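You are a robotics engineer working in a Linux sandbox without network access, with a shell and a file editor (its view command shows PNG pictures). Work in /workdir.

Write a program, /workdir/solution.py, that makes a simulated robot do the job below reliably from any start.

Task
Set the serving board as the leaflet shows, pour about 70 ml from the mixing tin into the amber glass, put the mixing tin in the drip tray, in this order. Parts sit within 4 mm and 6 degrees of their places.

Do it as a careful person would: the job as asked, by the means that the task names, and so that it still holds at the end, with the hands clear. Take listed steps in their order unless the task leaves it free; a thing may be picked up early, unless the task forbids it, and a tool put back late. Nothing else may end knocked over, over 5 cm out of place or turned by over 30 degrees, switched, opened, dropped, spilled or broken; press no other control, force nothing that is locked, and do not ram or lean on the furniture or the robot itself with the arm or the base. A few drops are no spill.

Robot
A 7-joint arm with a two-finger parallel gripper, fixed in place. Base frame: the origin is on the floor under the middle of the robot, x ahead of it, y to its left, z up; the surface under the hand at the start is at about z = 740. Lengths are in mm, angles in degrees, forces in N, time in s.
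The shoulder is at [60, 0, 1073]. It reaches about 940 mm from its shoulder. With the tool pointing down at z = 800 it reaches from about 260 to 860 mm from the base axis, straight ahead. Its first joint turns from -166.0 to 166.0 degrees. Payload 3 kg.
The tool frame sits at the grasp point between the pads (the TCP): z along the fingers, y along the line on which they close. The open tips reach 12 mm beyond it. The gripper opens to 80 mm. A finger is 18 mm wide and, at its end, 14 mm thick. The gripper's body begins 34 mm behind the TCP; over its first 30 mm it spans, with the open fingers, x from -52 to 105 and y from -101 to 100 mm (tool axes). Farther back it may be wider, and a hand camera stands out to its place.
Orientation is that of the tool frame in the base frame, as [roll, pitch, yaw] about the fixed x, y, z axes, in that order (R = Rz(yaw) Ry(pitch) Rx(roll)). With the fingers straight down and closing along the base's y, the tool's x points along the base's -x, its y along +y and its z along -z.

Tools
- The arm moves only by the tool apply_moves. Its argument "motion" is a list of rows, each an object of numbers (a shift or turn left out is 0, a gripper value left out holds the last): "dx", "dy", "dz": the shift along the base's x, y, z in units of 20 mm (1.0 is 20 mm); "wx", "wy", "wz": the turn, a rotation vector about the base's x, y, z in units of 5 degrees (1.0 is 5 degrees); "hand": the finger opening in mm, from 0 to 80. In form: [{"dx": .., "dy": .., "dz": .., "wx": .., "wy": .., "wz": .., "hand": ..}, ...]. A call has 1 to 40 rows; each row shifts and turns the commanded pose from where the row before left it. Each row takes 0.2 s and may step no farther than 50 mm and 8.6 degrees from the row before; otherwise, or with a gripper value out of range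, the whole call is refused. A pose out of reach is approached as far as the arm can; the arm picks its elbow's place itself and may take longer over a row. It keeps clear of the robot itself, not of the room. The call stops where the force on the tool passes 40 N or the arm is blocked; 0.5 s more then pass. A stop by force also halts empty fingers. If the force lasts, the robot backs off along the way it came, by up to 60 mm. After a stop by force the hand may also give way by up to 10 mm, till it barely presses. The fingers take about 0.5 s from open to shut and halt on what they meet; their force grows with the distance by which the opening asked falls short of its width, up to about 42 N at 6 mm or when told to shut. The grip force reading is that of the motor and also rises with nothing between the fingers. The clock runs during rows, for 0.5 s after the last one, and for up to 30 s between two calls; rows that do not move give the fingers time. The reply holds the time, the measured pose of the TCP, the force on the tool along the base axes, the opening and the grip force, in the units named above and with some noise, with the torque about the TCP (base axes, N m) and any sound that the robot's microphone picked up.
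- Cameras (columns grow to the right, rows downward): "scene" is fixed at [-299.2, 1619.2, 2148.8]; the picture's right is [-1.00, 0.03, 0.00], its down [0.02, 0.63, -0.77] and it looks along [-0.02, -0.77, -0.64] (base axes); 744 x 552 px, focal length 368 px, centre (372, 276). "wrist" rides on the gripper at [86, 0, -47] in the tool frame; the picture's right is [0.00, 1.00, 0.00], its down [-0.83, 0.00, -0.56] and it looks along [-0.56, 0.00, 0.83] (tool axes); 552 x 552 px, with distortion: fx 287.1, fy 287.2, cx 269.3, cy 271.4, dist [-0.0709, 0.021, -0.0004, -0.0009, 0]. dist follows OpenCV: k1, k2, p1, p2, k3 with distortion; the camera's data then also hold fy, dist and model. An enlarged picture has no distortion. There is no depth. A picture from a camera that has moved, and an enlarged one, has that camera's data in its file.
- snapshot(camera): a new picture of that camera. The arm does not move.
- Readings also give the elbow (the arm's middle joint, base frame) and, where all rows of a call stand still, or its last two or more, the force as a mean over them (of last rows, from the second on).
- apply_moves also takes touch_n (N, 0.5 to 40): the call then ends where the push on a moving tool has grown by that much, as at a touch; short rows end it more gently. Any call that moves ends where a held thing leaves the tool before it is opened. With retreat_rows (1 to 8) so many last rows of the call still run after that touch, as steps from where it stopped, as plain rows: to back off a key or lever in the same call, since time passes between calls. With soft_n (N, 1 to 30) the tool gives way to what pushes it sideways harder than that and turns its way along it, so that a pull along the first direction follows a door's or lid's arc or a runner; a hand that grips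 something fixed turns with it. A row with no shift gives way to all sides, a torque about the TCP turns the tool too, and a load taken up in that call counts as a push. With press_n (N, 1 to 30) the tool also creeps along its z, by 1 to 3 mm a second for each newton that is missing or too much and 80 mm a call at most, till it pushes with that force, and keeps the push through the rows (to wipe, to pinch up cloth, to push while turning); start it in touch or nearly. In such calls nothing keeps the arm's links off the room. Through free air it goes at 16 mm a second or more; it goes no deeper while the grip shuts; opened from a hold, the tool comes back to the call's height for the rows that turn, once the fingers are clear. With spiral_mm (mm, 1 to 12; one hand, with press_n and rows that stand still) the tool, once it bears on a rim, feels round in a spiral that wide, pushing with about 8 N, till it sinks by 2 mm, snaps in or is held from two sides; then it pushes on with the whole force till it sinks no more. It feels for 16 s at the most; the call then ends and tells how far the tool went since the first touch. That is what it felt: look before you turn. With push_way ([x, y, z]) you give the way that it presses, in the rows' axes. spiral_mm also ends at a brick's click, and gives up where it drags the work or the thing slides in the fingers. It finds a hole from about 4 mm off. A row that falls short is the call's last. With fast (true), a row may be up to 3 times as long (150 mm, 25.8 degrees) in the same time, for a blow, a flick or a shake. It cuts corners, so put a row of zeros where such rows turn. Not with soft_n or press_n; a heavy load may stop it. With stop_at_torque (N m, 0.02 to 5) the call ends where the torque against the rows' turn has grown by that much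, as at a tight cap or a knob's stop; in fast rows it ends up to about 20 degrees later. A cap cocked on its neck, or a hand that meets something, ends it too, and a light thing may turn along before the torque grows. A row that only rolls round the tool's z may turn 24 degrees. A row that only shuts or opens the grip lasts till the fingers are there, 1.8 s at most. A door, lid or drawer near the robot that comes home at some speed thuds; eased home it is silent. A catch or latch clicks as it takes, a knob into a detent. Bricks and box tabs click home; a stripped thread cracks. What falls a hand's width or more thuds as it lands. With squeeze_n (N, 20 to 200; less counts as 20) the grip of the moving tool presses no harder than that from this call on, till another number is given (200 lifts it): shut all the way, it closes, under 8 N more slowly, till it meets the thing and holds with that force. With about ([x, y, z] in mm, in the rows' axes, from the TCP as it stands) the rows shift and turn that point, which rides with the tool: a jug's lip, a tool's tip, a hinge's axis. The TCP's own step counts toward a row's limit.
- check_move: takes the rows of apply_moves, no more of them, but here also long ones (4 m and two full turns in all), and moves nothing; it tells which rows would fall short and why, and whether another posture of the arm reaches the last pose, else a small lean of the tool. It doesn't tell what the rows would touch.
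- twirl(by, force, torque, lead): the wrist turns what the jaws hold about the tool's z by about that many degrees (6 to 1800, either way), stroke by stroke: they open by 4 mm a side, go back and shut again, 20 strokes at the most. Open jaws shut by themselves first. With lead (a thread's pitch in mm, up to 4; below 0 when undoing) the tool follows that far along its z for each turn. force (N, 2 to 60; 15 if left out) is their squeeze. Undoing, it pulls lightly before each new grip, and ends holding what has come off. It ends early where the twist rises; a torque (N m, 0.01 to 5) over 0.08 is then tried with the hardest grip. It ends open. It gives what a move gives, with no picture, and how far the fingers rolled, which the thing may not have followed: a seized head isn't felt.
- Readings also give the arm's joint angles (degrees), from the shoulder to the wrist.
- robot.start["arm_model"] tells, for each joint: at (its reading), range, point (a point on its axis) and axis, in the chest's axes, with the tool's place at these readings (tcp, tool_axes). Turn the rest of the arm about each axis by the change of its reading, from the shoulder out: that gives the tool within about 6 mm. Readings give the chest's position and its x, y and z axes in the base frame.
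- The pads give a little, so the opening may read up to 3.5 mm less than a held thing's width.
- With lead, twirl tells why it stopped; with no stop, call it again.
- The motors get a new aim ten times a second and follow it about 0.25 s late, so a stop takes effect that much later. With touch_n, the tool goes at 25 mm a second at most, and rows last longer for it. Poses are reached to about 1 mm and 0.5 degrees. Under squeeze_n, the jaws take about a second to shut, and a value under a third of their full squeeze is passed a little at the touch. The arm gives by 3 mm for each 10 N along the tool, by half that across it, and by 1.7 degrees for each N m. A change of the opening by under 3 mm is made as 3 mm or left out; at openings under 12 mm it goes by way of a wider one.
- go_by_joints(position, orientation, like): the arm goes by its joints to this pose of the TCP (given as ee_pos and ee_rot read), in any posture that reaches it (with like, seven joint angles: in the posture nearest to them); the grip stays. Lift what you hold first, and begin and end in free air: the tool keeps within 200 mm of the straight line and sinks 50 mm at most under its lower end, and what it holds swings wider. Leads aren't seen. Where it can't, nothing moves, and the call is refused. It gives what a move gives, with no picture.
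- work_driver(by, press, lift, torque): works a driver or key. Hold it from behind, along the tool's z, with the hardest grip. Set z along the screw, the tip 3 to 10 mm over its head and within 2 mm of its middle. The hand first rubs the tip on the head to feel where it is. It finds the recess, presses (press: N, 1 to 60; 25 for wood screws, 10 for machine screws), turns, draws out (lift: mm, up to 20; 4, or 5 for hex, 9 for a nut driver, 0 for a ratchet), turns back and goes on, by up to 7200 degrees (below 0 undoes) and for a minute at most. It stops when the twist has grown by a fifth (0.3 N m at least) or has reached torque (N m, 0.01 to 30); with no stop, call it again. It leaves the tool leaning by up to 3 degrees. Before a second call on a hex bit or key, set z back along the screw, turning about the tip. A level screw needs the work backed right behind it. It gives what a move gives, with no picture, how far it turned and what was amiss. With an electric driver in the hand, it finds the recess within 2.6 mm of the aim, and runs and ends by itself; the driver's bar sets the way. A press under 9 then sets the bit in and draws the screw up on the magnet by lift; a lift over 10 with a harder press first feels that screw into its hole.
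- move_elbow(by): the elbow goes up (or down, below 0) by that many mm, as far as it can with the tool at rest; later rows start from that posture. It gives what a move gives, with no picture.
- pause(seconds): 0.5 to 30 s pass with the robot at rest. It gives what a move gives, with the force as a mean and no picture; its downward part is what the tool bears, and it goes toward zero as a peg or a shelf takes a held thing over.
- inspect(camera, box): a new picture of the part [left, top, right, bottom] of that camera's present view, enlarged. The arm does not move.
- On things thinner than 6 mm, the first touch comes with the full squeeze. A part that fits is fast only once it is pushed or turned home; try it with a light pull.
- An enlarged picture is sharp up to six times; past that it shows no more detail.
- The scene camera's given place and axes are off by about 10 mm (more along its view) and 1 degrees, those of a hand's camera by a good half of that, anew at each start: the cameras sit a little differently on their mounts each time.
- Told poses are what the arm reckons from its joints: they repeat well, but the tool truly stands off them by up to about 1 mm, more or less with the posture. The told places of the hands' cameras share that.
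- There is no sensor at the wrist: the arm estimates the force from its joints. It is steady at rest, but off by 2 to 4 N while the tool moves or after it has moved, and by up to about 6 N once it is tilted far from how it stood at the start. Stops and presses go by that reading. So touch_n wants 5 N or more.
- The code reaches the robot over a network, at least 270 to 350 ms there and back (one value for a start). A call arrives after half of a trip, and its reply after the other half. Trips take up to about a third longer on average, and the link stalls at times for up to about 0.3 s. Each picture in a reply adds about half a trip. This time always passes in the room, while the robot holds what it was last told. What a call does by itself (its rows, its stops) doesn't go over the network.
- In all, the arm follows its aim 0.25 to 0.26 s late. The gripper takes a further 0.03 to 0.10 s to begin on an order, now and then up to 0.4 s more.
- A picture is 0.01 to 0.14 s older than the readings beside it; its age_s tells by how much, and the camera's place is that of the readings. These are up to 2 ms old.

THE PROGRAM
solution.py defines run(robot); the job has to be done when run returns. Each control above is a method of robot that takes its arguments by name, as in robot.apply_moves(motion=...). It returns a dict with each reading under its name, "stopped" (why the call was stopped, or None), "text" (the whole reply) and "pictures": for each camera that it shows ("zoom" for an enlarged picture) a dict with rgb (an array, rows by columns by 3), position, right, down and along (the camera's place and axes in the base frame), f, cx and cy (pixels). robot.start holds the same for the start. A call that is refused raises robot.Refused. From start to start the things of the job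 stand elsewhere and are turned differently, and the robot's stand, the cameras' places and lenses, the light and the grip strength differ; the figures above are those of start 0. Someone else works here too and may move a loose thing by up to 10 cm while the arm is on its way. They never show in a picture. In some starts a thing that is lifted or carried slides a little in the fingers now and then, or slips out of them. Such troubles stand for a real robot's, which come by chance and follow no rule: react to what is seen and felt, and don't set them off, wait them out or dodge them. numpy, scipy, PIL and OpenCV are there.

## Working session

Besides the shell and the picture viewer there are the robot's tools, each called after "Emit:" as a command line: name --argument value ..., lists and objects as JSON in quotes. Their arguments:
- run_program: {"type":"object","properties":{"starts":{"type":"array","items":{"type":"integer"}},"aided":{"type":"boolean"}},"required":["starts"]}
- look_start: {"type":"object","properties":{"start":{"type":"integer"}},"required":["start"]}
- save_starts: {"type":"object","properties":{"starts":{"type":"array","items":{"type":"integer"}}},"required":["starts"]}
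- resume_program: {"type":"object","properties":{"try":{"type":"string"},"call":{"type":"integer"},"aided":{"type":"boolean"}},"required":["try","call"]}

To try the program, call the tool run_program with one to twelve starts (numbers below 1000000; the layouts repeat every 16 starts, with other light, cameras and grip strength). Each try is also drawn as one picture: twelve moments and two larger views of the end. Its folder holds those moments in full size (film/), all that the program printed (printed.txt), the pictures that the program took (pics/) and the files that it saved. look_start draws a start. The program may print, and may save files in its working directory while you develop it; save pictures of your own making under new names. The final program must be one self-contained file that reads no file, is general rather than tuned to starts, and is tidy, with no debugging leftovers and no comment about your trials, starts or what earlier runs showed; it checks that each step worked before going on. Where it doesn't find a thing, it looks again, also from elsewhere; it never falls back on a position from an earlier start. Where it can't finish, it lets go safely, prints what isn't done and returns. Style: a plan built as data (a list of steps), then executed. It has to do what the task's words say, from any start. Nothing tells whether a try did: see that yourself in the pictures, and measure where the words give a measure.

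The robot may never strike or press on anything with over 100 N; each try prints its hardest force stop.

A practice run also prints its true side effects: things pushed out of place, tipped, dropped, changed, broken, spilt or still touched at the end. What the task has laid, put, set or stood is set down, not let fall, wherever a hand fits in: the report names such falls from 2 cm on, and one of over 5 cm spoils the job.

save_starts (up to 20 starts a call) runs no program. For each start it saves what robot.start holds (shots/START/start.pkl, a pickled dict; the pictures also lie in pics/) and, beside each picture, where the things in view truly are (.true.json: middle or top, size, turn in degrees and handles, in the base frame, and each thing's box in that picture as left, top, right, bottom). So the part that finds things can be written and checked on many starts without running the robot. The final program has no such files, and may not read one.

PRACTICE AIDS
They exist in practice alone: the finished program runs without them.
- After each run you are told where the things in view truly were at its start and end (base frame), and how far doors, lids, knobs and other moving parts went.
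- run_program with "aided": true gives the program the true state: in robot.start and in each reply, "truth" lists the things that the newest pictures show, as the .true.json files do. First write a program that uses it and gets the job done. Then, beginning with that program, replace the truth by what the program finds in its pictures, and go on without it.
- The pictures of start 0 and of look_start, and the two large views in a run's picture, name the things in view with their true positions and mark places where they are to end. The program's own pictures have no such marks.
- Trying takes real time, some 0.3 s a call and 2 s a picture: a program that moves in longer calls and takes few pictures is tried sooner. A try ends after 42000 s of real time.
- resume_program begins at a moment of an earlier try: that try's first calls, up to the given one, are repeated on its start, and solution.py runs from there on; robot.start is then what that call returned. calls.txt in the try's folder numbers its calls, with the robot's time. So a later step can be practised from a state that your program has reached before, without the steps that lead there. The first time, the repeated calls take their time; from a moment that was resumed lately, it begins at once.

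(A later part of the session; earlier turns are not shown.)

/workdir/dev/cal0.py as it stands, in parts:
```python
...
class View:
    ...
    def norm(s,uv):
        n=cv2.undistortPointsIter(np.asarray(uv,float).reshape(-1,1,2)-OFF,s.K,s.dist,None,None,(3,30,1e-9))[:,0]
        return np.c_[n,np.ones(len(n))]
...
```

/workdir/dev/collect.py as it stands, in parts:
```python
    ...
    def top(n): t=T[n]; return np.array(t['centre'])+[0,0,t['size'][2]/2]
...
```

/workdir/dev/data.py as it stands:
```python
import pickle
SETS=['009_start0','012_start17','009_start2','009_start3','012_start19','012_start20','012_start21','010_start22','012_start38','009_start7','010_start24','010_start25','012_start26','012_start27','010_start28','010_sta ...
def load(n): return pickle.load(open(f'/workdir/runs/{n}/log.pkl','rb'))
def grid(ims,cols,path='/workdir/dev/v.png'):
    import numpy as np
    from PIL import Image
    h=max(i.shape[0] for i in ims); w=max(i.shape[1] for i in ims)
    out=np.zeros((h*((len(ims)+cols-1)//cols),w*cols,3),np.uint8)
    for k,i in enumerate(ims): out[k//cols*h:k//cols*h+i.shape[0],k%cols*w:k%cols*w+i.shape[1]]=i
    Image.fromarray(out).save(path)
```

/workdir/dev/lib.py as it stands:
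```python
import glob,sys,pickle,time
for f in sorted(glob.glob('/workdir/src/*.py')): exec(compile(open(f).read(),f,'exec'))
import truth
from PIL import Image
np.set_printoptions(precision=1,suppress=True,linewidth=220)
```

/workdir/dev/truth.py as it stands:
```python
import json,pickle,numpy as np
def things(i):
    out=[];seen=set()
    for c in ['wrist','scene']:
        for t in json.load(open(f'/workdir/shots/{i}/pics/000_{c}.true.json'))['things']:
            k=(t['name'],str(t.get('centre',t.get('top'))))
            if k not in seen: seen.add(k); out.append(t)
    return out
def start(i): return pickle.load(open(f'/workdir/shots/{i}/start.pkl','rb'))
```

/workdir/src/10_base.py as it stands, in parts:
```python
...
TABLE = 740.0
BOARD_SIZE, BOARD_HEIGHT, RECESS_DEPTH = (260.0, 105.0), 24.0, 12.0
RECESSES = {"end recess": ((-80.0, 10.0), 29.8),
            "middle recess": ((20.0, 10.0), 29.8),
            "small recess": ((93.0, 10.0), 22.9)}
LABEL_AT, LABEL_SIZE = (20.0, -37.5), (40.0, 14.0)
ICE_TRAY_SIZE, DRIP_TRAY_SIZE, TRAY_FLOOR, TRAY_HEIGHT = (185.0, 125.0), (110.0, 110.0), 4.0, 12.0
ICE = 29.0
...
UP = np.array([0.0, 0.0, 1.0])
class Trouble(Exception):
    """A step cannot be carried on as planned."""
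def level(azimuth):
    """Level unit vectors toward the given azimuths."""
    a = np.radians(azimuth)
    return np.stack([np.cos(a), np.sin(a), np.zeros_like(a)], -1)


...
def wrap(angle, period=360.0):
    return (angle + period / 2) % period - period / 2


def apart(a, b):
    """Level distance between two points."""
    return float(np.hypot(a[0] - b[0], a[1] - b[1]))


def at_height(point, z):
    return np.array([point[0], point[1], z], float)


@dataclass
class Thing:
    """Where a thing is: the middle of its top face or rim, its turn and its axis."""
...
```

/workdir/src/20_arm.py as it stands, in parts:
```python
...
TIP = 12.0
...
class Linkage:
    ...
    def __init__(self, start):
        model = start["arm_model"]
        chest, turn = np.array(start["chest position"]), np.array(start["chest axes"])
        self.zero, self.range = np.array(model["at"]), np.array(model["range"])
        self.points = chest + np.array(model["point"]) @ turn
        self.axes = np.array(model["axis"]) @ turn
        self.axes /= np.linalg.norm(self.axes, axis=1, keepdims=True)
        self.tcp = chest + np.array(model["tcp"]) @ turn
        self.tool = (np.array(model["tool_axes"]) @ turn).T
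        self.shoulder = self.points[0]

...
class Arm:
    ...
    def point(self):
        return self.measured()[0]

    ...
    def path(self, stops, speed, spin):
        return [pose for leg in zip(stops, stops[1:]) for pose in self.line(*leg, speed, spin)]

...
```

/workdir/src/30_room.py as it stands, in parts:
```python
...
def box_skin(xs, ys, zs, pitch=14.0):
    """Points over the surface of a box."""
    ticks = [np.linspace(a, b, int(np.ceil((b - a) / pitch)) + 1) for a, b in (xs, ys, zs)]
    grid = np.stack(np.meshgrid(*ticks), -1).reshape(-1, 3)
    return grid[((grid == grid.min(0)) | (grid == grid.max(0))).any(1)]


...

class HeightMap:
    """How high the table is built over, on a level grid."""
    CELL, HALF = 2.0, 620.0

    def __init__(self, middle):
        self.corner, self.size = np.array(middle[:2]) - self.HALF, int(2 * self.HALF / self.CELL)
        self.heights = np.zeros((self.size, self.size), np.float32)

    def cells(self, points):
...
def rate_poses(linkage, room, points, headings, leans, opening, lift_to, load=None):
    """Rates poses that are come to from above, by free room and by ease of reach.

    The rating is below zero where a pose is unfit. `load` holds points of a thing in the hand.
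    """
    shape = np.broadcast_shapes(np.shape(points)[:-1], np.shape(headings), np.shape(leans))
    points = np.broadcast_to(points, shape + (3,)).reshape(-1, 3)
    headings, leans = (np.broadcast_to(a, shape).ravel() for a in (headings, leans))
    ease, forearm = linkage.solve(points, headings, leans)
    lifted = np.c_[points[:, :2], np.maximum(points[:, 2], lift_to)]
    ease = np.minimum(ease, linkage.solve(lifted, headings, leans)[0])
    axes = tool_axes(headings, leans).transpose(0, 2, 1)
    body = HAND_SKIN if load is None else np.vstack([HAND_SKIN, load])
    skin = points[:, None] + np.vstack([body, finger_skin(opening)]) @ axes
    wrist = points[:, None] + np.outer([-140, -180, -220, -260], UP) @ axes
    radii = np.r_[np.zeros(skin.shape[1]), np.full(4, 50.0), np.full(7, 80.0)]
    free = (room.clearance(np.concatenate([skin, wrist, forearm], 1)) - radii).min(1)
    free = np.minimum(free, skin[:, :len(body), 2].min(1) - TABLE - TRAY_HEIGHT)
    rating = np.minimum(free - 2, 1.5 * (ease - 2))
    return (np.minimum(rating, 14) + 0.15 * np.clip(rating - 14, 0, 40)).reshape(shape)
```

View /workdir/dev/v.png

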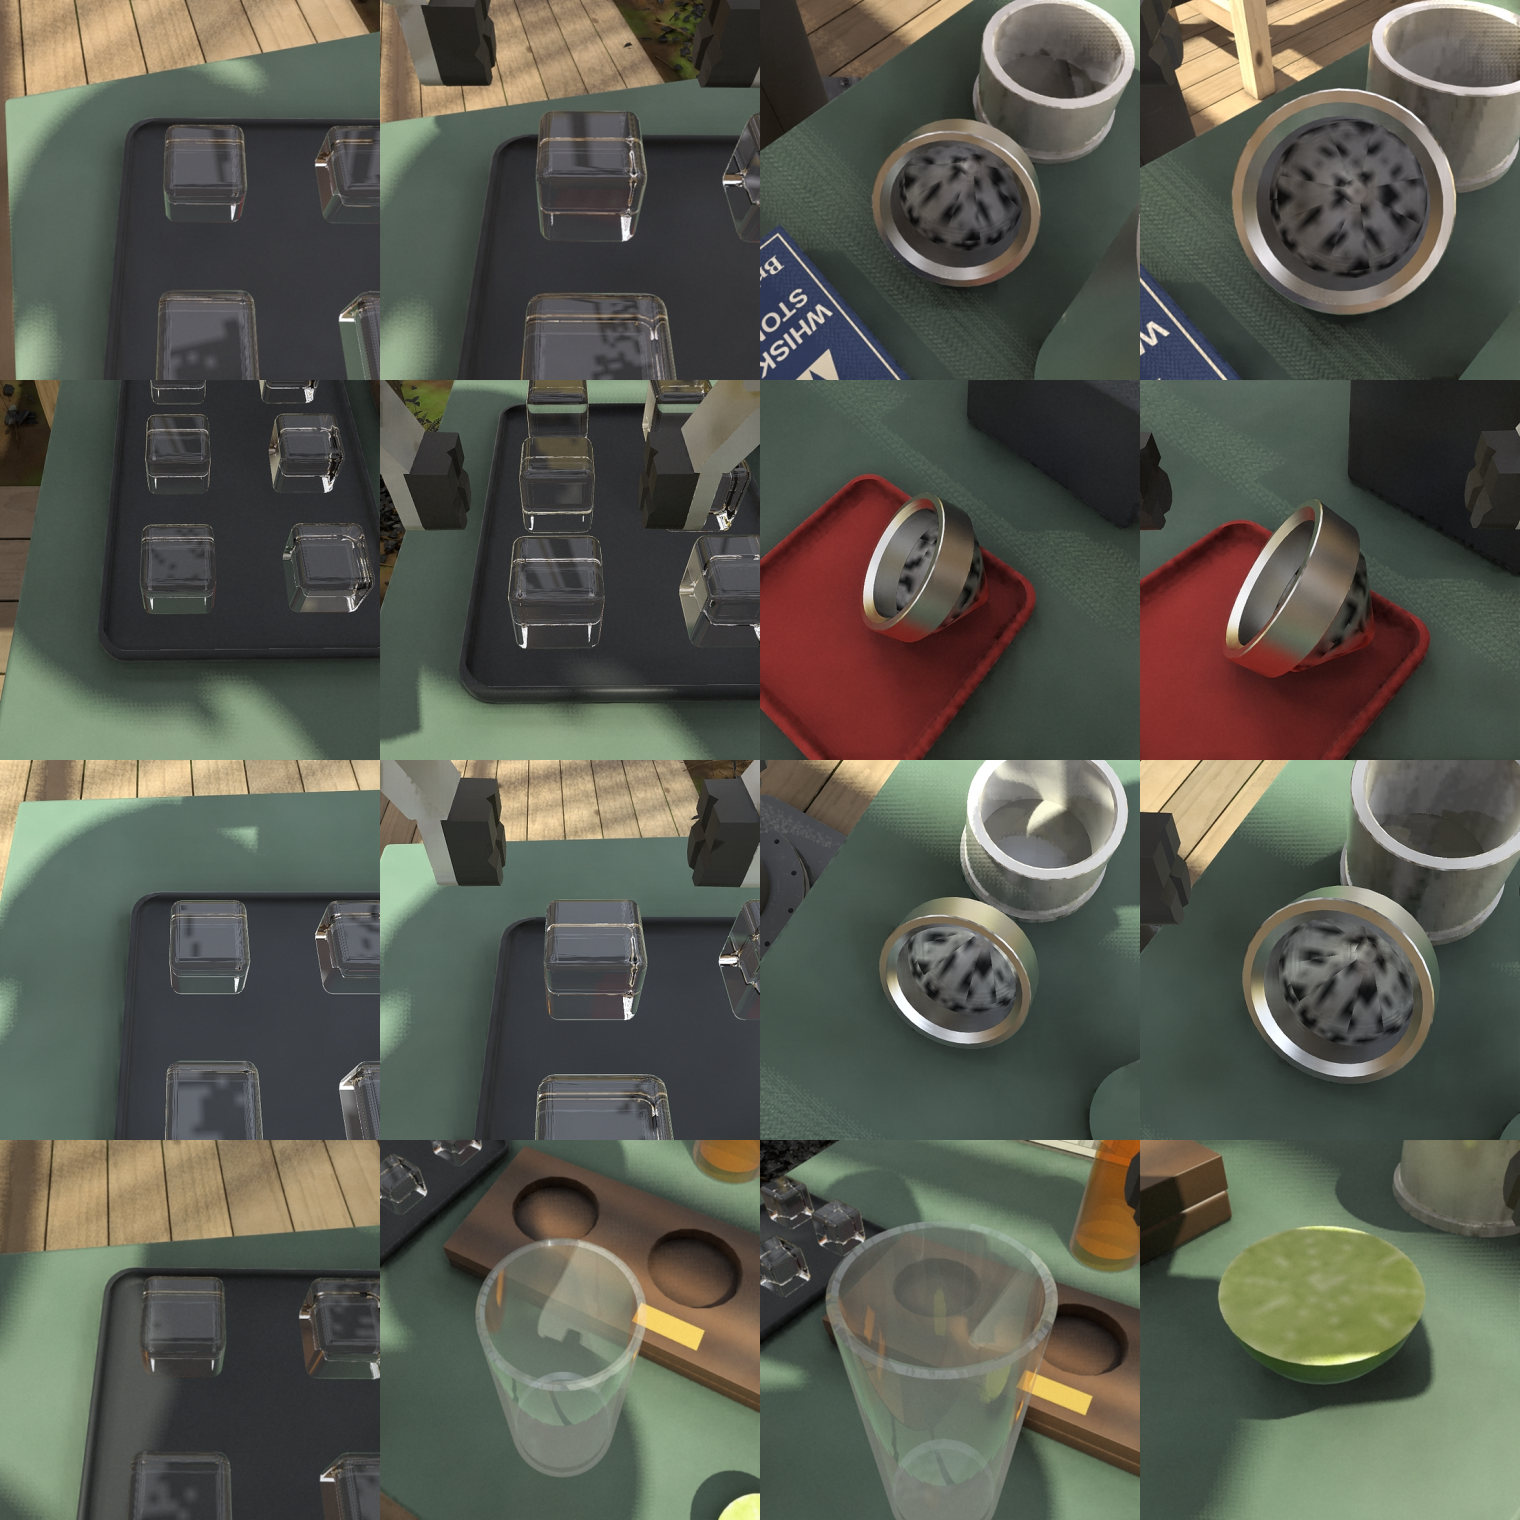

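```bash
cd /workdir; cat > src/40_view.py <<'E'

# ---------------------------------------------------------------------------------------------
# Pictures
# ---------------------------------------------------------------------------------------------

class View:
    """A picture from the hand's camera, freed of distortion.

    `hiding` holds the corners of convex bodies that ride with the hand and block the view.
    """

    def __init__(self, picture, hiding, mount):
        told = np.array([[picture["f"], 0, picture["cx"] - 0.5],
                         [0, picture.get("fy", picture["f"]), picture["cy"] - 0.5], [0, 0, 1]])
        self.f, self.centre, self.rgb = float(picture["f"]), told[:2, 2], picture["rgb"]
        if "dist" in picture:
            ideal = told.copy()
            ideal[1, 1] = self.f
            maps = cv2.initUndistortRectifyMap(told, np.array(picture["dist"]), None, ideal,
                                               self.rgb.shape[1::-1], cv2.CV_32FC1)
            self.rgb = cv2.remap(self.rgb, *maps, cv2.INTER_CUBIC, None, cv2.BORDER_REPLICATE)
        axes = np.array([picture["right"], picture["down"], picture["along"]]).T
        self.told = np.array(picture["position"], float), Rotation.from_matrix(axes).as_matrix()
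        self.hiding, self.fields = hiding, {}
        self.logs = np.log(self.rgb.astype(np.float32) + 12)
        soft = cv2.GaussianBlur(self.logs, (0, 0), 1.0)
        self.hue = soft[..., :2] - soft[..., 1:]
        self.remount(mount)

    def placed(self, mount):
        """The camera's place and axes, if it sits off its told place by this shift and turn."""
        eye, axes = self.told
        return eye + axes @ mount[:3], axes @ Rotation.from_rotvec(mount[3:], True).as_matrix()

    def remount(self, mount):
        self.eye, self.axes = self.placed(mount)
        clear = np.zeros(self.rgb.shape[:2], np.uint8)
        clear[3:-3, 3:-3] = 1
        for corners in self.hiding:
            cv2.fillConvexPoly(clear, cv2.convexHull(self.pixels(corners).astype(np.int32)), 0)
        self.clear = cv2.erode(clear, np.ones((5, 5), np.uint8)).astype(np.float32)

    def local(self, points):
        return (points - self.eye).astype(np.float32) @ self.axes.astype(np.float32)

    def pixels(self, points):
        local = self.local(points)
        return local[..., :2] * (self.f / np.maximum(local[..., 2:], 5)) + self.centre

    def rays(self, pixels):
        return np.c_[(pixels - self.centre) / self.f, np.ones(len(pixels))]

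    @staticmethod
    def sample(layer, pixels):
        """What a layer of the picture holds at these pixels, and zero outside it."""
        flat = pixels.reshape(-1, 2).astype(np.float32)
        rows = np.resize(flat, (len(flat) // 1024 + 1, 1024, 2))
        values = cv2.remap(layer, rows, None, cv2.INTER_LINEAR).reshape(-1, *layer.shape[2:])
        return values[:len(flat)].reshape(pixels.shape[:-1] + layer.shape[2:])

    def edges(self, blur):
        """How plainly an edge runs through each pixel, as a vector at twice its normal's angle."""
        blur = max(0.8, 2 ** (round(2 * np.log2(blur)) / 2))
        if blur not in self.fields:
            soft = cv2.GaussianBlur(self.logs, (0, 0), max(0.6, 0.4 * blur))
            gy, gx = np.gradient(soft, axis=(0, 1))
            tensor = np.stack([gx * gx - gy * gy, 2 * gx * gy, gx * gx + gy * gy], -1).sum(2)
            tensor = cv2.GaussianBlur(tensor, (0, 0), 0.8 * blur)
            energy = tensor[..., 2]
            usual = 2 * np.percentile(energy, 25) + 0.2 * cv2.GaussianBlur(energy, (0, 0), 2 * blur)
            self.fields[blur] = tensor[..., :2] / (0.8 * energy + usual + 1e-7)[..., None]
        return self.fields[blur]

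    def edge_along(self, points, tangents, blur):
        """How well the picture's edges run along the tangents, and whether the points show."""
        local, way = self.local(points), tangents @ self.axes.astype(np.float32)
        slope = local[..., :2] / np.maximum(local[..., 2:], 5)
        pixels, way = slope * self.f + self.centre, way[..., :2] - slope * way[..., 2:]
        field = self.sample(self.edges(blur), pixels)
        dx, dy = way[..., 0], way[..., 1]
        along = (field[..., 0] * (dy * dy - dx * dx) - field[..., 1] * 2 * dx * dy)
        return along / (dx * dx + dy * dy + 1e-9), self.sample(self.clear, pixels)

    def hue_like(self, points, hue):
        """How like the given hue the picture is at the points, and whether they show."""
        if hue not in self.fields:
            middle, spread = np.array(hue, np.float32).reshape(2, 2)
            self.fields[hue] = 1 / (1 + (((self.hue - middle) / spread) ** 2).sum(2) ** 2)
        pixels = self.pixels(points)
        return self.sample(self.fields[hue], pixels), self.sample(self.clear, pixels)


def fit_mount(views):
    """How the camera sits off its told place, from the marks that the views have in common."""
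    sift, marks = cv2.SIFT_create(2000, contrastThreshold=0.02, enable_precise_upscale=True), []
    for view in views:
        grey = cv2.cvtColor(view.rgb, cv2.COLOR_RGB2GRAY)
        spots, looks = sift.detectAndCompute(grey, view.clear.astype(np.uint8))
        if len(spots) > 20:
            marks.append((view, view.rays(np.array([spot.pt for spot in spots])), looks))
    pairs = []
    for (one, rays, looks), (other, other_rays, other_looks) in itertools.combinations(marks, 2):
        same = np.array([(best.queryIdx, best.trainIdx)
                         for best, rival in cv2.BFMatcher().knnMatch(looks, other_looks, k=2)
                         if best.distance < 0.75 * rival.distance])
        if len(same) >= 10:
            pairs.append((one, other, rays[same[:, 0]], other_rays[same[:, 1]]))
    if len(pairs) < 4:
        raise Trouble("the pictures have too little in common to set the camera by")

    def misses(mount):
        result = []
        for one, other, rays, other_rays in pairs:
            (eye, axes), (other_eye, other_axes) = one.placed(mount), other.placed(mount)
            lines = np.cross(other_eye - eye, other_rays @ other_axes.T) @ axes
            other_lines = np.cross(other_eye - eye, rays @ axes.T) @ other_axes
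            slope = np.linalg.norm(np.c_[lines[:, :2], other_lines[:, :2]], axis=1)
            result.append(one.f * (lines * rays).sum(1) / slope)
        return np.concatenate(result)

    mount = np.zeros(6)
    for scale in (4.0, 1.5, 0.5):
        mount = least_squares(misses, mount, loss="cauchy", f_scale=scale).x
    return mount
E
python - <<'E'
s=open('/workdir/src/30_room.py').read()
s=s.replace('''class HeightMap:''','''def hand_bodies(opening):
    """The parts of the hand that its camera sees, as convex bodies."""
    half = opening / 2
    pad = box_skin((-10, 10), (half - 1, half + 16), (-7, TIP + 1))
    link = np.vstack([box_skin((-10, 10), (half + 6, half + 18), (-8, 4)),
                      box_skin((-12, 12), (half + 14, half + 34), (-36, -30))])
    root = box_skin((-12, 12), (half + 2, half + 30), (-36, -26))
    fingers = [part * [1, side, 1] for part in (pad, link, root) for side in (1, -1)]
    return fingers + [box_skin((-22, 22), (-104, 104), (-60, -33), 60.0)]


class HeightMap:''')
open('/workdir/src/30_room.py','w').write(s)
E
cat >> dev/lib.py <<'E'
from data import *
import os
def view_of(r,mount):
    R=Rotation.from_euler('xyz',r['ee_rot'],degrees=True).as_matrix(); p=np.array(r['ee_pos'])
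    return View(list(r['pictures'].values())[-1] if r['tag']!='start' else r['pictures']['wrist'],[p+b@R.T for b in hand_bodies(r['opening'])],mount)
def mount_of(n,log):
    f=f'/workdir/runs/{n}/mount.npy'
    if not os.path.exists(f): np.save(f,fit_mount([view_of(r,np.zeros(6)) for r in log if r['tag']=='survey']))
    return np.load(f)
NAMES={'serving board':'board','garnish lime':'lime','cone strainer':'strainer','ice block':'ice'}
def truth_of(log,upto=None):
    T={};ice=[]
    for r in log[:upto]:
        I=[t for t in r['truth'] if t['name']=='ice block']
        if len(I)>=len(ice): ice=I
        for t in r['truth']:
            if 'centre' in t: T[NAMES.get(t['name'],t['name'])]=t
            elif 'top' in t and 'drip tray' not in T: T['drip tray']=dict(centre=[*t['top'][:2],746.],size=[110,110,12],yaw=t['yaw'],tilt=0,foot_top_z=[740,752])
    return T,ice
def top_of(t): return at_height(t['centre'],t['foot_top_z'][1])
E
python - <<'E'
import sys; sys.path.insert(0,'dev')
from lib import *
np.set_printoptions(precision=2)
S={};ims=[]
for n in SETS:
    log=load(n); t=time.time(); m=mount_of(n,log); V=[view_of(r,m) for r in log if r['tag']=='survey']; T,ice=truth_of(log,11)
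    print(n,m,round(time.time()-t,1),[ (k,T[k]['tilt'],T[k]['foot_top_z'],T[k]['size']) for k in ('strainer',) if T[k]['tilt']>3])
    disc=lambda r: np.vstack([rr*level(np.arange(0,360,30.)) for rr in (r*.5,r)])
    B=Thing(top_of(T['board']),T['board']['yaw'])
    pts={k:top_of(T[k])+disc(r) for k,r in (('amber glass',20),('soda glass',20),('mixing tin',20),('lime',20),('strainer',18),('drip tray',40),('ice tray',55),('strainer rest',20)) if k in T}
    pts['board']=B.point([[x,y] for x in (-120,-30,60,122) for y in (-40,0,44)]); pts['label']=B.point([[x,-37.5] for x in (8,20,32)]); pts['table']=at_height(B.top,740)+disc(1)*0+(B.point([[x,y] for x in range(-120,130,40) for y in (-90,90)])-B.top).mean(0)*0
    pts['table']=B.point([[x,y] for x in range(-120,130,40) for y in (-130,-90,90,130)])-UP*24
    for k,P in pts.items():
        for v in V:
            px=v.pixels(P); ok=v.sample(v.clear,px)>.9
            if ok.sum()>2: S.setdefault(k,[]).append(np.r_[np.median(v.sample(v.hue,px)[ok],0),np.median(v.sample(v.rgb,px)[ok])])
    if len(ims)<6:
        im=V[len(ims)].rgb.copy(); im[V[len(ims)].clear<.5]//=np.array([1,3,1],np.uint8); ims.append(cv2.resize(im,(400,400),interpolation=cv2.INTER_AREA))
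for k,a in S.items(): print(k,*np.percentile(a,[2,15,50,85,98],axis=0).T)
grid(ims,3)
E
```

```text
009_start0 [ 5.94 -4.75  5.36  0.27  0.02 -0.46] 1.3 [('strainer', 51, [712.0, 804.0], [59.0, 58.0, 45.0])]
012_start17 [ 3.57 -0.59 -9.11 -0.45 -0.66 -0.11] 1.2 []
009_start2 [ 6.32 -4.97  4.68 -0.05 -0.86 -0.29] 1.2 []
009_start3 [-1.37  0.48 -9.98 -0.12  0.34  0.57] 1.0 []
012_start19 [-0.72  2.67 11.11 -0.48  0.23  0.07] 1.2 []
012_start20 [ 1.55  0.44 -6.07  0.23 -0.04  0.3 ] 1.0 []
012_start21 [-1.28 -1.43 10.38  0.06 -0.28 -0.43] 1.2 []
010_start22 [-4.78 -0.03  0.5   0.1  -0.21 -0.27] 1.1 []
012_start38 [-6.09 -1.08  3.4   0.86 -0.46 -0.76] 1.2 []
009_start7 [ -1.67   3.43 -10.73   0.19  -0.29   0.38] 1.0 [('strainer', 52, [720.0, 804.0], [59.0, 58.0, 45.0])]
010_start24 [-1.15  1.49 -1.27  0.02  0.05  0.01] 1.1 []
010_start25 [ 6.98  6.7  -2.46  0.18  0.67  0.08] 1.1 []
012_start26 [-2.09  3.22 -7.15  0.13  0.11  0.03] 1.2 []
012_start27 [ 0.9   2.71 -3.69 -0.09 -0.23 -0.39] 1.1 []
010_start28 [ 1.51  2.57  1.73  0.01 -0.44 -0.41] 1.2 []
010_start29 [-4.67 -4.74 -1.6  -0.03  0.04 -0.59] 1.2 []
010_start30 [ 6.71  0.49 -1.87  0.1   0.29 -0.43] 1.1 [('strainer', 52, [716.0, 800.0], [59.0, 58.0, 45.0])]
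012_start31 [ 5.25 -2.04 -1.46  0.34 -0.33  1.16] 1.1 []
amber glass [0.15 0.21 0.29 0.36 0.44] [0.45 0.56 0.74 0.92 1.06] [ 65.16  75.9   93.5  127.3  161.22]
soda glass [-0.13 -0.1  -0.07  0.    0.05] [0.05 0.08 0.12 0.15 0.19] [ 86.16 103.   128.   159.   235.34]
mixing tin [-0.01  0.01  0.03  0.05  0.07] [0.03 0.05 0.08 0.12 0.37] [ 46.08  58.5   74.   109.05 178.76]
lime [-0.07 -0.05 -0.02 -0.    0.01] [0.   0.16 0.45 0.53 0.58] [108.  141.3 227.5 254.  255. ]
strainer [-0.05 -0.02 -0.    0.03  0.04] [-0.04 -0.01  0.02  0.05  0.11] [ 44.08  61.    72.5   91.3  117.64]
drip tray [0.72 0.89 0.92 0.94 0.95] [0.02 0.04 0.06 0.09 0.1 ] [37.48 41.   47.5  59.   65.56]
ice tray [-0.04 -0.03 -0.01  0.01  0.03] [-0.06 -0.03  0.    0.03  0.05] [ 42.96  50.3   71.    88.4  102.78]
strainer rest [0.01 0.02 0.04 0.06 0.29] [0.01 0.03 0.06 0.09 0.55] [ 53.6   62.75  75.75  97.   129.45]
board [0.14 0.16 0.19 0.22 0.24] [0.1  0.14 0.16 0.19 0.22] [ 60.25  68.    81.75 111.62 143.25]
label [0.   0.01 0.13 0.37 0.4 ] [0.28 0.4  0.62 0.93 1.03] [108.5  129.75 211.   251.   255.  ]
table [-0.16 -0.15 -0.13 -0.11 -0.09] [0.11 0.15 0.17 0.19 0.22] [ 70.    90.62 123.25 152.12 170.75]
```

View /workdir/dev/v.png

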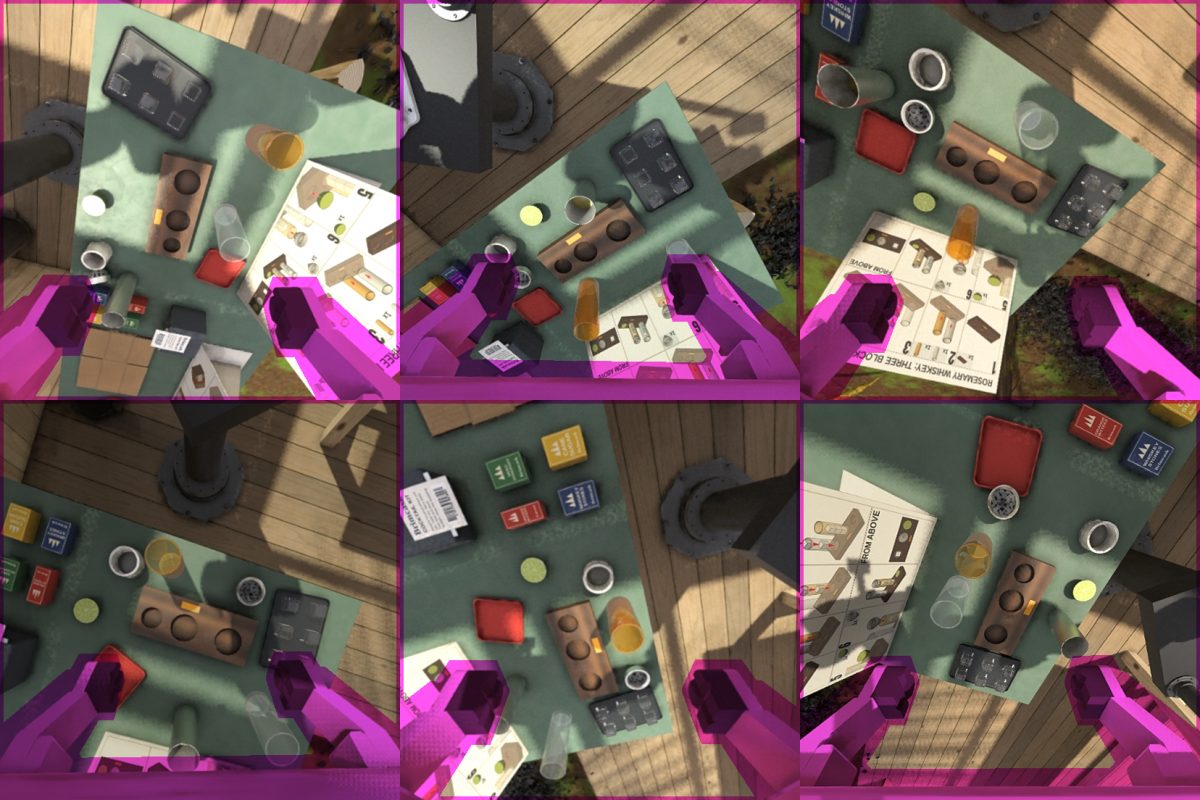

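```bash
cd /workdir
python - <<'E'
s=open('/workdir/src/10_base.py').read()
a=s.index("@dataclass\nclass Thing")
s=s[:a]+'''def turned(yaw, tilt):
    """The axes of things that are turned by `yaw` and tilted that way by `tilt`."""
    yaw, tilt = np.broadcast_arrays(np.asarray(yaw, float), np.radians(tilt))
    ahead, cos, sin = level(yaw), np.cos(tilt)[..., None], np.sin(tilt)[..., None]
    return np.stack([ahead * cos - UP * sin, level(yaw + 90), ahead * sin + UP * cos], -2)


@dataclass
class Thing:
    """Where a thing is: the middle of its top face or rim, its turn and its tilt."""
    top: np.ndarray
    yaw: float = 0.0
    tilt: float = 0.0
    score: float = 0.0

    def points(self, offsets):
        """Points given in the thing's own axes."""
        return self.top + np.asarray(offsets, float) @ turned(self.yaw, self.tilt)
'''
open('/workdir/src/10_base.py','w').write(s)
s=open('/workdir/src/40_view.py').read()
s=s.replace('''            self.fields[hue] = 1 / (1 + (((self.hue - middle) / spread) ** 2).sum(2) ** 2)
''','''            like = 1 / (1 + (((self.hue - middle) / spread) ** 2).sum(2) ** 2)
            burnt_out = (self.rgb[..., 1] > 248) & (middle[1] > 0.3)
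            self.fields[hue] = np.maximum(like, np.float32(0.7) * burnt_out)
''')
open('/workdir/src/40_view.py','w').write(s)
E
cat > src/50_find.py <<'E'

# ---------------------------------------------------------------------------------------------
# Finding things
# ---------------------------------------------------------------------------------------------

def circle(radius, z=0.0, count=24, weight=1.0, at=(0.0, 0.0)):
    """A line of a thing: rows of a point, the tangent there, and the weight it has."""
    around = (np.arange(count) + 0.618 * radius) * 360.0 / count
    return np.c_[radius * level(around) + [*at, z], level(around + 90), np.full(count, weight)]


def rectangle(size, z=0.0, count=6, weight=1.0, at=(0.0, 0.0), share=0.8):
    sides, along = [], share * np.linspace(-1, 1, count)[:, None]
    for azimuth in (0.0, 90.0, 180.0, 270.0):
        points = (level(azimuth) + along * level(azimuth + 90)) * [*size, 0] / 2 + [*at, z]
        sides.append(np.c_[points, np.tile([*level(azimuth + 90), weight], (count, 1))])
    return np.vstack(sides)


def patch(inner, outer, z=0.0):
    """Spots where a thing shows its hue, and spots around it where it does not."""
    return np.vstack([circle(inner / 2, z, 4), circle(inner, z, 6), circle(outer, z, 8, -0.5)])


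def prism(*lines):
    return np.vstack(lines)[:, :3]


@dataclass
class Kind:
    """What a kind of thing looks like, in its own axes from the middle of its top."""
    height: float
    body: np.ndarray
    lines: tuple
    spots: np.ndarray
    hue: tuple
    period: float = 0.0
    toppled: tuple = ()


def glass(hue):
    return Kind(GLASS_HEIGHT, prism(circle(GLASS), circle(GLASS, -GLASS_HEIGHT)),
                (circle(GLASS), circle(GLASS_BORE)), patch(18, 75, -50), hue)


def tray(size, height, hue, period):
    body = prism(*(rectangle(size, z, 2, share=1) for z in (0, -height)))
    lines = (rectangle(size, -1, 8), rectangle(np.subtract(size, 9), -3, 8, 0.3))
    return Kind(height, body, lines, patch(0.4 * min(size), 0.75 * max(size)), hue, period)


# Hues are log(red / green) and log(green / blue), followed by the spread of each.
TABLE_HUE, GREY = (-0.13, 0.17, 0.08, 0.13), (0.0, 0.01, 0.08, 0.11)
KINDS = {
    "recess": Kind(BOARD_HEIGHT, None, (circle(RECESSES["end recess"][1]),), patch(20, 90),
                   (0.19, 0.16, 0.1, 0.12)),
    "board": Kind(BOARD_HEIGHT,
                  prism(*(rectangle(BOARD_SIZE, z, 2, share=1) for z in (0, -BOARD_HEIGHT))),
                  (np.vstack([circle(radius, at=at) for at, radius in RECESSES.values()]),
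                   rectangle(BOARD_SIZE, count=8), rectangle(LABEL_SIZE, count=3, at=LABEL_AT)),
                  np.vstack([rectangle((26, 5), count=2, at=LABEL_AT),
                             rectangle((64, 26), count=2, weight=-0.5, at=LABEL_AT)]),
                  (0.2, 0.7, 0.3, 0.4), 360.0),
    "drip tray": tray(DRIP_TRAY_SIZE, DRIP_TRAY_HEIGHT, (0.9, 0.06, 0.4, 0.25), 90.0),
    "ice tray": tray(ICE_TRAY_SIZE, ICE_TRAY_HEIGHT, GREY, 180.0),
    "amber glass": glass((0.33, 0.8, 0.25, 0.4)),
    "mixing tin": Kind(TIN_HEIGHT, prism(circle(TIN), circle(TIN_FOOT, -TIN_HEIGHT)),
                       (circle(TIN), circle(TIN_BORE)), patch(18, 75, -10), (0.03, 0.1, 0.07, 0.2)),
    "soda glass": glass((-0.07, 0.11, 0.1, 0.12)),
    "lime": Kind(LIME_HEIGHT, prism(circle(LIME), circle(0.7 * LIME, -LIME_HEIGHT)),
                 (circle(LIME, count=36),), patch(19, 38), (-0.03, 0.45, 0.09, 0.25)),
    "strainer": Kind(STRAINER_HEIGHT,
                     prism(circle(STRAINER), circle(STRAINER, -STRAINER_BAND),
                           circle(4, -STRAINER_HEIGHT)),
                     (circle(STRAINER), circle(STRAINER_MOUTH), circle(STRAINER + 5, weight=-0.4)),
                     patch(14, 48, -6), GREY, toppled=(32.0, 51.5)),
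    "ice": Kind(ICE, prism(*(rectangle((ICE, ICE), z, 2, share=1) for z in (0, -ICE))),
                (rectangle((ICE - 2, ICE - 2), -1, 4, share=0.7),
                 rectangle((ICE + 9, ICE + 9), -1, 2, -0.5, share=0.5)),
                patch(9, 50), GREY, 90.0),
}


def weighed(views, poses, marks, read):
    """The weighted mean of what `read` finds at the marks, for each of a thing's poses.

    A pose is a row of x, y, z, yaw and tilt. Marks that do not show count a little against it.
    """
    result, weights = [], marks[:, 6].astype(np.float32)
    whole = np.maximum(weights, 0)
    for part in np.array_split(poses, len(poses) * len(marks) // 200000 + 1):
        axes = turned(part[:, 3], part[:, 4]).astype(np.float32)
        points = part[:, None, :3] + marks[:, :3].astype(np.float32) @ axes
        tangents = marks[:, 3:6].astype(np.float32) @ axes
        found, shown = 0, 0
        for view in views:
            values, clear = read(view, points, tangents)
            found, shown = found + (values * clear) @ weights, shown + clear @ whole
        result.append(found / (0.8 * shown + 0.2 * len(views) * whole.sum()))
    return np.concatenate(result)


def line_score(views, poses, lines, blur):
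    def read(view, points, tangents):
        distance = np.linalg.norm(points[len(points) // 2, 0] - view.eye)
        return view.edge_along(points, tangents, blur * view.f / distance)
    return weighed(views, poses, lines, read)


def hue_score(views, poses, kind):
    return weighed(views, poses, kind.spots, lambda view, at, _: view.hue_like(at, kind.hue))


def spread(poses, *offsets):
    """Each pose with every mix of the offsets to x, y, z, yaw and tilt."""
    mixes = np.stack(np.meshgrid(*offsets, indexing="ij"), -1).reshape(-1, 5)
    return (np.reshape(poses, (-1, 1, 5)) + mixes).reshape(-1, 5)


def distinct(poses, scores, count, gap):
    """The best poses that lie at least `gap` apart."""
    chosen, scores = [], scores.copy()
    while len(chosen) < count and len(scores) and scores.max() > -np.inf:
        chosen.append(poses[scores.argmax()])
        scores[np.hypot(*(poses[:, :2] - chosen[-1][:2]).T) < gap] = -np.inf
    return chosen


def refine(views, kind, pose, blurs=(2.0, 1.0), free_height=False):
    """Shifts and turns a pose till the thing's lines lie best on the pictures' edges."""
    lines = np.vstack(kind.lines)
    lever = np.radians(np.linalg.norm(lines[:, :2], axis=1).max())
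    free = np.array([1, 1, free_height, bool(kind.period or pose[4]) / lever, bool(pose[4]) / lever])
    for blur in blurs:
        for step in (blur, blur / 2, blur / 4):
            for _ in range(4):
                near = spread(pose, *([0, -step * f, step * f] if f else [0] for f in free))
                scores = line_score(views, near, lines, blur)
                pose = near[scores.argmax()]
                if scores.argmax() == 0:
                    break
    score = scores.max() + 0.4 * hue_score(views, pose[None], kind)[0]
    return Thing(pose[:3], wrap(pose[3]), pose[4], float(score))


def candidates(views, kind, floor, count=5):
    """The likeliest places of a thing that rests on one of the floor points, best first."""
    things = []
    for height, tilt in [(kind.height, 0.0), kind.toppled][:1 + bool(kind.toppled)]:
        poses = np.c_[floor + height * UP, np.zeros((len(floor), 2))]
        hues, period = hue_score(views, poses, kind), 360.0 if tilt else kind.period
        if period:
            keep = np.argsort(-hues)[:1200]
            yaws = np.arange(0, period, 20.0 if tilt else 5.0)
            poses, hues = spread(poses[keep], 0, 0, 0, yaws, tilt), np.repeat(hues[keep], len(yaws))
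        scores = line_score(views, poses, kind.lines[0][::2], 2.0) + 0.4 * hues
        things += [refine(views, kind, pose) for pose in distinct(poses, scores, count, 12.0)]
    return sorted(things, key=lambda thing: -thing.score)


def find_board(views, floor):
    """The board, by trying each round hollow as one of its large recesses."""
    kind, poses = KINDS["board"], []
    yaws = np.arange(0, 360, 2.0)
    for hollow in candidates(views, KINDS["recess"], floor, 8):
        for name in ("end recess", "middle recess"):
            tops = hollow.top - np.r_[RECESSES[name][0], 0] @ turned(yaws, 0.0)
            poses.append(np.c_[tops, yaws, 0 * yaws])
    poses = np.vstack(poses)
    scores = line_score(views, poses, np.vstack(kind.lines), 2.0)
    return refine(views, kind, poses[np.argmax(scores + 0.4 * hue_score(views, poses, kind))])


def table_points(middle, radius, pitch=3.0):
    ticks = np.arange(-radius, radius + pitch, pitch)
    offsets = np.stack(np.meshgrid(ticks, ticks, 0.0), -1).reshape(-1, 3)
    return at_height(middle, TABLE) + offsets[np.linalg.norm(offsets, axis=1) <= radius]
E
python - <<'E'
s=open('/workdir/src/10_base.py').read()
a=s.index("ICE_TRAY_SIZE"); b=s.index("UP = ")
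s=s[:a]+'''ICE_TRAY_SIZE, ICE_TRAY_HEIGHT = (125.0, 185.0), 9.0
DRIP_TRAY_SIZE, DRIP_TRAY_HEIGHT = (110.0, 110.0), 12.0
TRAY_FLOOR = 4.0
ICE, ICE_PITCH = 29.0, 60.0
# Round things are given by their radii and heights.
GLASS, GLASS_BORE, GLASS_HEIGHT, GLASS_FLOOR = 29.0, 26.5, 140.0, 12.0
TIN, TIN_FOOT, TIN_HEIGHT = 28.0, 24.0, 125.0
TIN_BORE, TIN_FOOT_BORE, TIN_DEPTH = 26.9, 22.9, 123.0
LIME, LIME_HEIGHT = 26.0, 23.0
STRAINER, STRAINER_MOUTH, STRAINER_HEIGHT, STRAINER_BAND = 29.0, 23.5, 45.0, 14.5

'''+s[b:]
open('/workdir/src/10_base.py','w').write(s)
E
sed -i 's/TABLE - TRAY_HEIGHT/TABLE - DRIP_TRAY_HEIGHT/' src/30_room.py
cat > dev/find_test.py <<'E'
import sys; sys.path.insert(0,'/workdir/dev')
from lib import *
def one(n):
    log=load(n); m=mount_of(n,log); V=[view_of(r,m) for r in log if r['tag']=='survey']; T,ice=truth_of(log,11); out=f'{n[4:]:8}'
    t0=time.time(); sw=[]
    for r in log[:4]:
        v=view_of(r,np.zeros(6)); fl=table_points([60,0],950,4.); fl=fl[v.sample(v.clear,v.pixels(fl))>0]; fl=fl[np.hypot(fl[:,0]-60,fl[:,1])>300]
        b=find_board([v],fl); sw.append(f"{b.score:.2f}{'' if apart(b.top,T['board']['centre'])<25 else 'x'}")
    out+=' sweep '+' '.join(sw)+f' {time.time()-t0:.0f}s'; t0=time.time()
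    b=find_board(V,table_points(T['board']['centre'],150)); out+=f" | board {b.score:.2f} {apart(b.top,T['board']['centre']):.1f} {wrap(b.yaw-T['board']['yaw']):.1f}\n     "
    fl=table_points(b.top,430)
    for k in ('drip tray','ice tray','amber glass','mixing tin','soda glass','lime','strainer'):
        c=candidates(V,KINDS[k],fl); P=np.array(T[k]['centre'])
        good=[x for x in c if apart(x.points([0,0,-KINDS[k].height/2]),P)<7]; bad=[x for x in c if apart(x.points([0,0,-KINDS[k].height/2]),P)>=7]
        who=min(T,key=lambda q:apart(T[q]['centre'],bad[0].top)) if bad else ''
        out+=f"| {k[:4]} "+(f"{good[0].score:.2f} e{apart(good[0].points([0,0,-KINDS[k].height/2]),P):.1f}" if good else 'MISS')+(f" /{bad[0].score:.2f}{who[:2]+who[-1] if apart(T[who]['centre'],bad[0].top)<40 else ''} " if bad else ' ')
    return out+f'{time.time()-t0:.0f}s'
if __name__=='__main__':
    from multiprocessing import Pool
    cv2.setNumThreads(1)
    with Pool(2) as p:
        for o in p.imap(one,[s for s in SETS if len(sys.argv)<2 or any(s.endswith('start'+a) for a in sys.argv[1:])]): print(o,flush=True)
E
OMP_NUM_THREADS=1 python dev/find_test.py
```

```text
start0   sweep 1.27 1.28 1.30 0.46x 1s | board 1.32 1.0 -0.2
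     | drip 1.26 e1.4 | ice  1.19 e3.3 | ambe 1.05 e1.5 /0.73sos | mixi 1.13 e1.9 /0.48 | soda 0.99 e0.6 /0.65ams | lime 1.28 e1.0 /0.87 | stra 0.79 e3.4 /0.98stt 7s
start17  sweep 1.02 1.21 1.30 0.35x 1s | board 1.26 2.4 0.2
     | drip 1.24 e3.2 | ice  1.11 e1.0 | ambe 1.10 e1.5 /0.66sos | mixi 1.12 e1.0 /0.45 | soda 0.91 e1.4 /0.72ams | lime 1.34 e2.3 /0.78 | stra 1.11 e0.8 /0.96stt 7s
start2   sweep 0.57x 1.04 1.13 0.47x 1s | board 1.16 1.1 -0.2
     | drip 1.23 e1.3 | ice  1.14 e0.4 | ambe 1.05 e0.9 /0.66sos | mixi 1.07 e1.6 /0.51 | soda 0.94 e1.6 /0.67ams | lime 1.40 e0.8 /0.81 | stra 1.14 e1.6 /1.01str 7s
start3   sweep 0.79 0.73 1.14 0.41x 1s | board 1.18 1.4 0.1
     | drip 1.27 e1.0 | ice  1.19 e2.0 /0.83icy | ambe 1.14 e0.8 /0.64sos | mixi 1.02 e1.6 /0.45sos | soda 0.90 e0.4 /0.76ams | lime 1.41 e1.9 /0.79 | stra 1.17 e1.9 /1.09str 7s
start19  sweep 1.17 1.14 0.88 0.32x 1s | board 1.15 0.3 0.1
     | drip 1.27 e3.2 | ice  1.18 e0.5 /0.80icy | ambe 1.11 e0.8 /0.67sos | mixi 1.05 e1.6 /0.51 | soda 0.94 e0.4 /0.73ams | lime 1.42 e0.8 /0.79 | stra 1.17 e0.6 /1.08str 7s
start20  sweep 1.19 1.21 1.23 0.41x 1s | board 1.22 0.9 -0.4
     | drip 1.00 e4.6 | ice  1.22 e1.7 | ambe 1.10 e0.4 /0.73sos | mixi 1.17 e1.3 /0.51 | soda 1.03 e1.5 /0.67ams | lime 1.23 e0.7 /0.80 | stra 1.20 e1.7 /1.05str 7s
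start21  sweep 0.93 1.07 1.00 0.36x 1s | board 1.14 0.8 -0.3
     | drip 1.15 e1.7 | ice  1.20 e1.7 | ambe 1.11 e1.8 /0.68sos | mixi 1.16 e2.0 /0.49 | soda 1.01 e0.8 /0.73ams | lime 1.30 e0.8 /0.79 | stra 1.16 e0.9 /1.03stt 7s
start22  sweep 1.21 1.17 1.17 1.04 1s | board 1.14 0.8 -0.4
     | drip 1.32 e0.9 | ice  1.20 e2.0 | ambe 1.04 e1.5 /0.72sos | mixi 1.22 e1.0 /0.53sos | soda 0.99 e0.5 /0.66ams | lime 1.29 e1.0 /0.83 | stra 1.08 e2.2 /1.00stt 7s
start38  sweep 0.74 1.12 1.01 0.50x 1s | board 1.09 1.1 -0.4
     | drip 1.31 e1.8 | ice  1.18 e0.8 | ambe 1.02 e2.0 /0.70sos | mixi 1.21 e1.0 /0.48sos | soda 1.00 e0.9 /0.65ams | lime 1.26 e0.4 /0.78 | stra 1.08 e2.7 /1.00str 7s
start7   sweep 1.08 1.17 1.19 0.48x 1s | board 1.23 1.0 -0.5
     | drip 1.01 e1.6 | ice  1.16 e2.6 | ambe 1.09 e1.6 /0.77sos | mixi 1.21 e1.4 /0.45 | soda 1.08 e1.6 /0.70ams | lime 1.40 e1.7 /0.77 | stra 0.92 e4.8 /0.91stt 7s
start24  sweep 1.26 1.25 1.26 1.20 1s | board 1.21 0.7 0.0
     | drip 1.20 e1.3 | ice  1.11 e1.3 /0.75icy | ambe 0.97 e2.6 /0.62sos | mixi 1.21 e0.7 /0.48 | soda 0.92 e1.1 /0.66ams | lime 1.38 e0.6 /0.79 | stra 1.20 e1.5 /1.10str 7s
start25  sweep 1.16 1.19 0.68 1.24 1s | board 1.17 1.1 -0.6
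     | drip 1.22 e2.1 | ice  1.21 e1.1 /0.87icy | ambe 1.06 e1.7 /0.63sos | mixi 1.15 e1.1 /0.52sos | soda 0.91 e0.8 /0.71ams | lime 1.33 e0.8 /0.75 | stra 1.20 e1.5 /1.09str 8s
start26  sweep 1.17 1.23 1.23 0.51x 1s | board 1.23 0.9 -0.2
     | drip 1.02 e1.1 | ice  1.13 e2.4 | ambe 1.05 e1.1 /0.69sos | mixi 1.14 e1.6 /0.51sos | soda 0.99 e1.6 /0.67ams | lime 1.17 e0.6 /0.82 | stra 1.16 e0.9 /0.99str 7s
start27  sweep 1.22 1.24 1.27 0.45x 1s | board 1.23 0.6 -0.3
     | drip 1.21 e0.9 | ice  1.16 e1.8 | ambe 1.12 e1.0 /0.79sos | mixi 1.14 e2.7 /0.55sos | soda 1.08 e0.3 /0.72ams | lime 1.35 e0.9 /0.77 | stra 1.17 e1.3 /1.05str 8s
start28  sweep 1.17 1.13 1.08 1.16 1s | board 1.12 1.6 -0.2
     | drip 1.30 e1.3 | ice  1.22 e0.8 | ambe 1.13 e1.4 /0.68sos | mixi 1.00 e3.0 /0.45sos | soda 0.92 e1.6 /0.70ams | lime 1.24 e0.6 /0.82 | stra 1.17 e0.4 /1.09str 7s
start29  sweep 1.17 1.28 1.26 0.51x 1s | board 1.29 0.8 0.1
     | drip 1.30 e1.5 | ice  1.23 e1.6 | ambe 1.06 e1.5 /0.70sos | mixi 1.14 e1.7 /0.51 | soda 0.97 e2.1 /0.69ams | lime 1.32 e0.7 /0.88 | stra 1.06 e2.5 /1.01str 7s
start30  sweep 1.22 1.19 1.24 1.11 1s | board 1.27 0.6 0.3
     | drip 1.24 e1.3 | ice  1.17 e1.2 | ambe 1.13 e0.8 /0.73sos | mixi 1.15 e1.6 /0.44 | soda 1.03 e0.7 /0.74ams | lime 1.33 e0.9 /0.83 | stra 0.83 e1.3 /0.96stt 8s
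start31  sweep 1.05 1.23 1.21 0.43x 1s | board 1.14 0.2 -0.5
     | drip 1.23 e1.5 | ice  1.14 e1.4 | ambe 1.12 e1.9 /0.68sos | mixi 1.06 e1.0 /0.56 | soda 0.95 e1.1 /0.71ams | lime 1.36 e0.7 /0.81stt | stra 1.13 e2.2 /1.10str 7s
```

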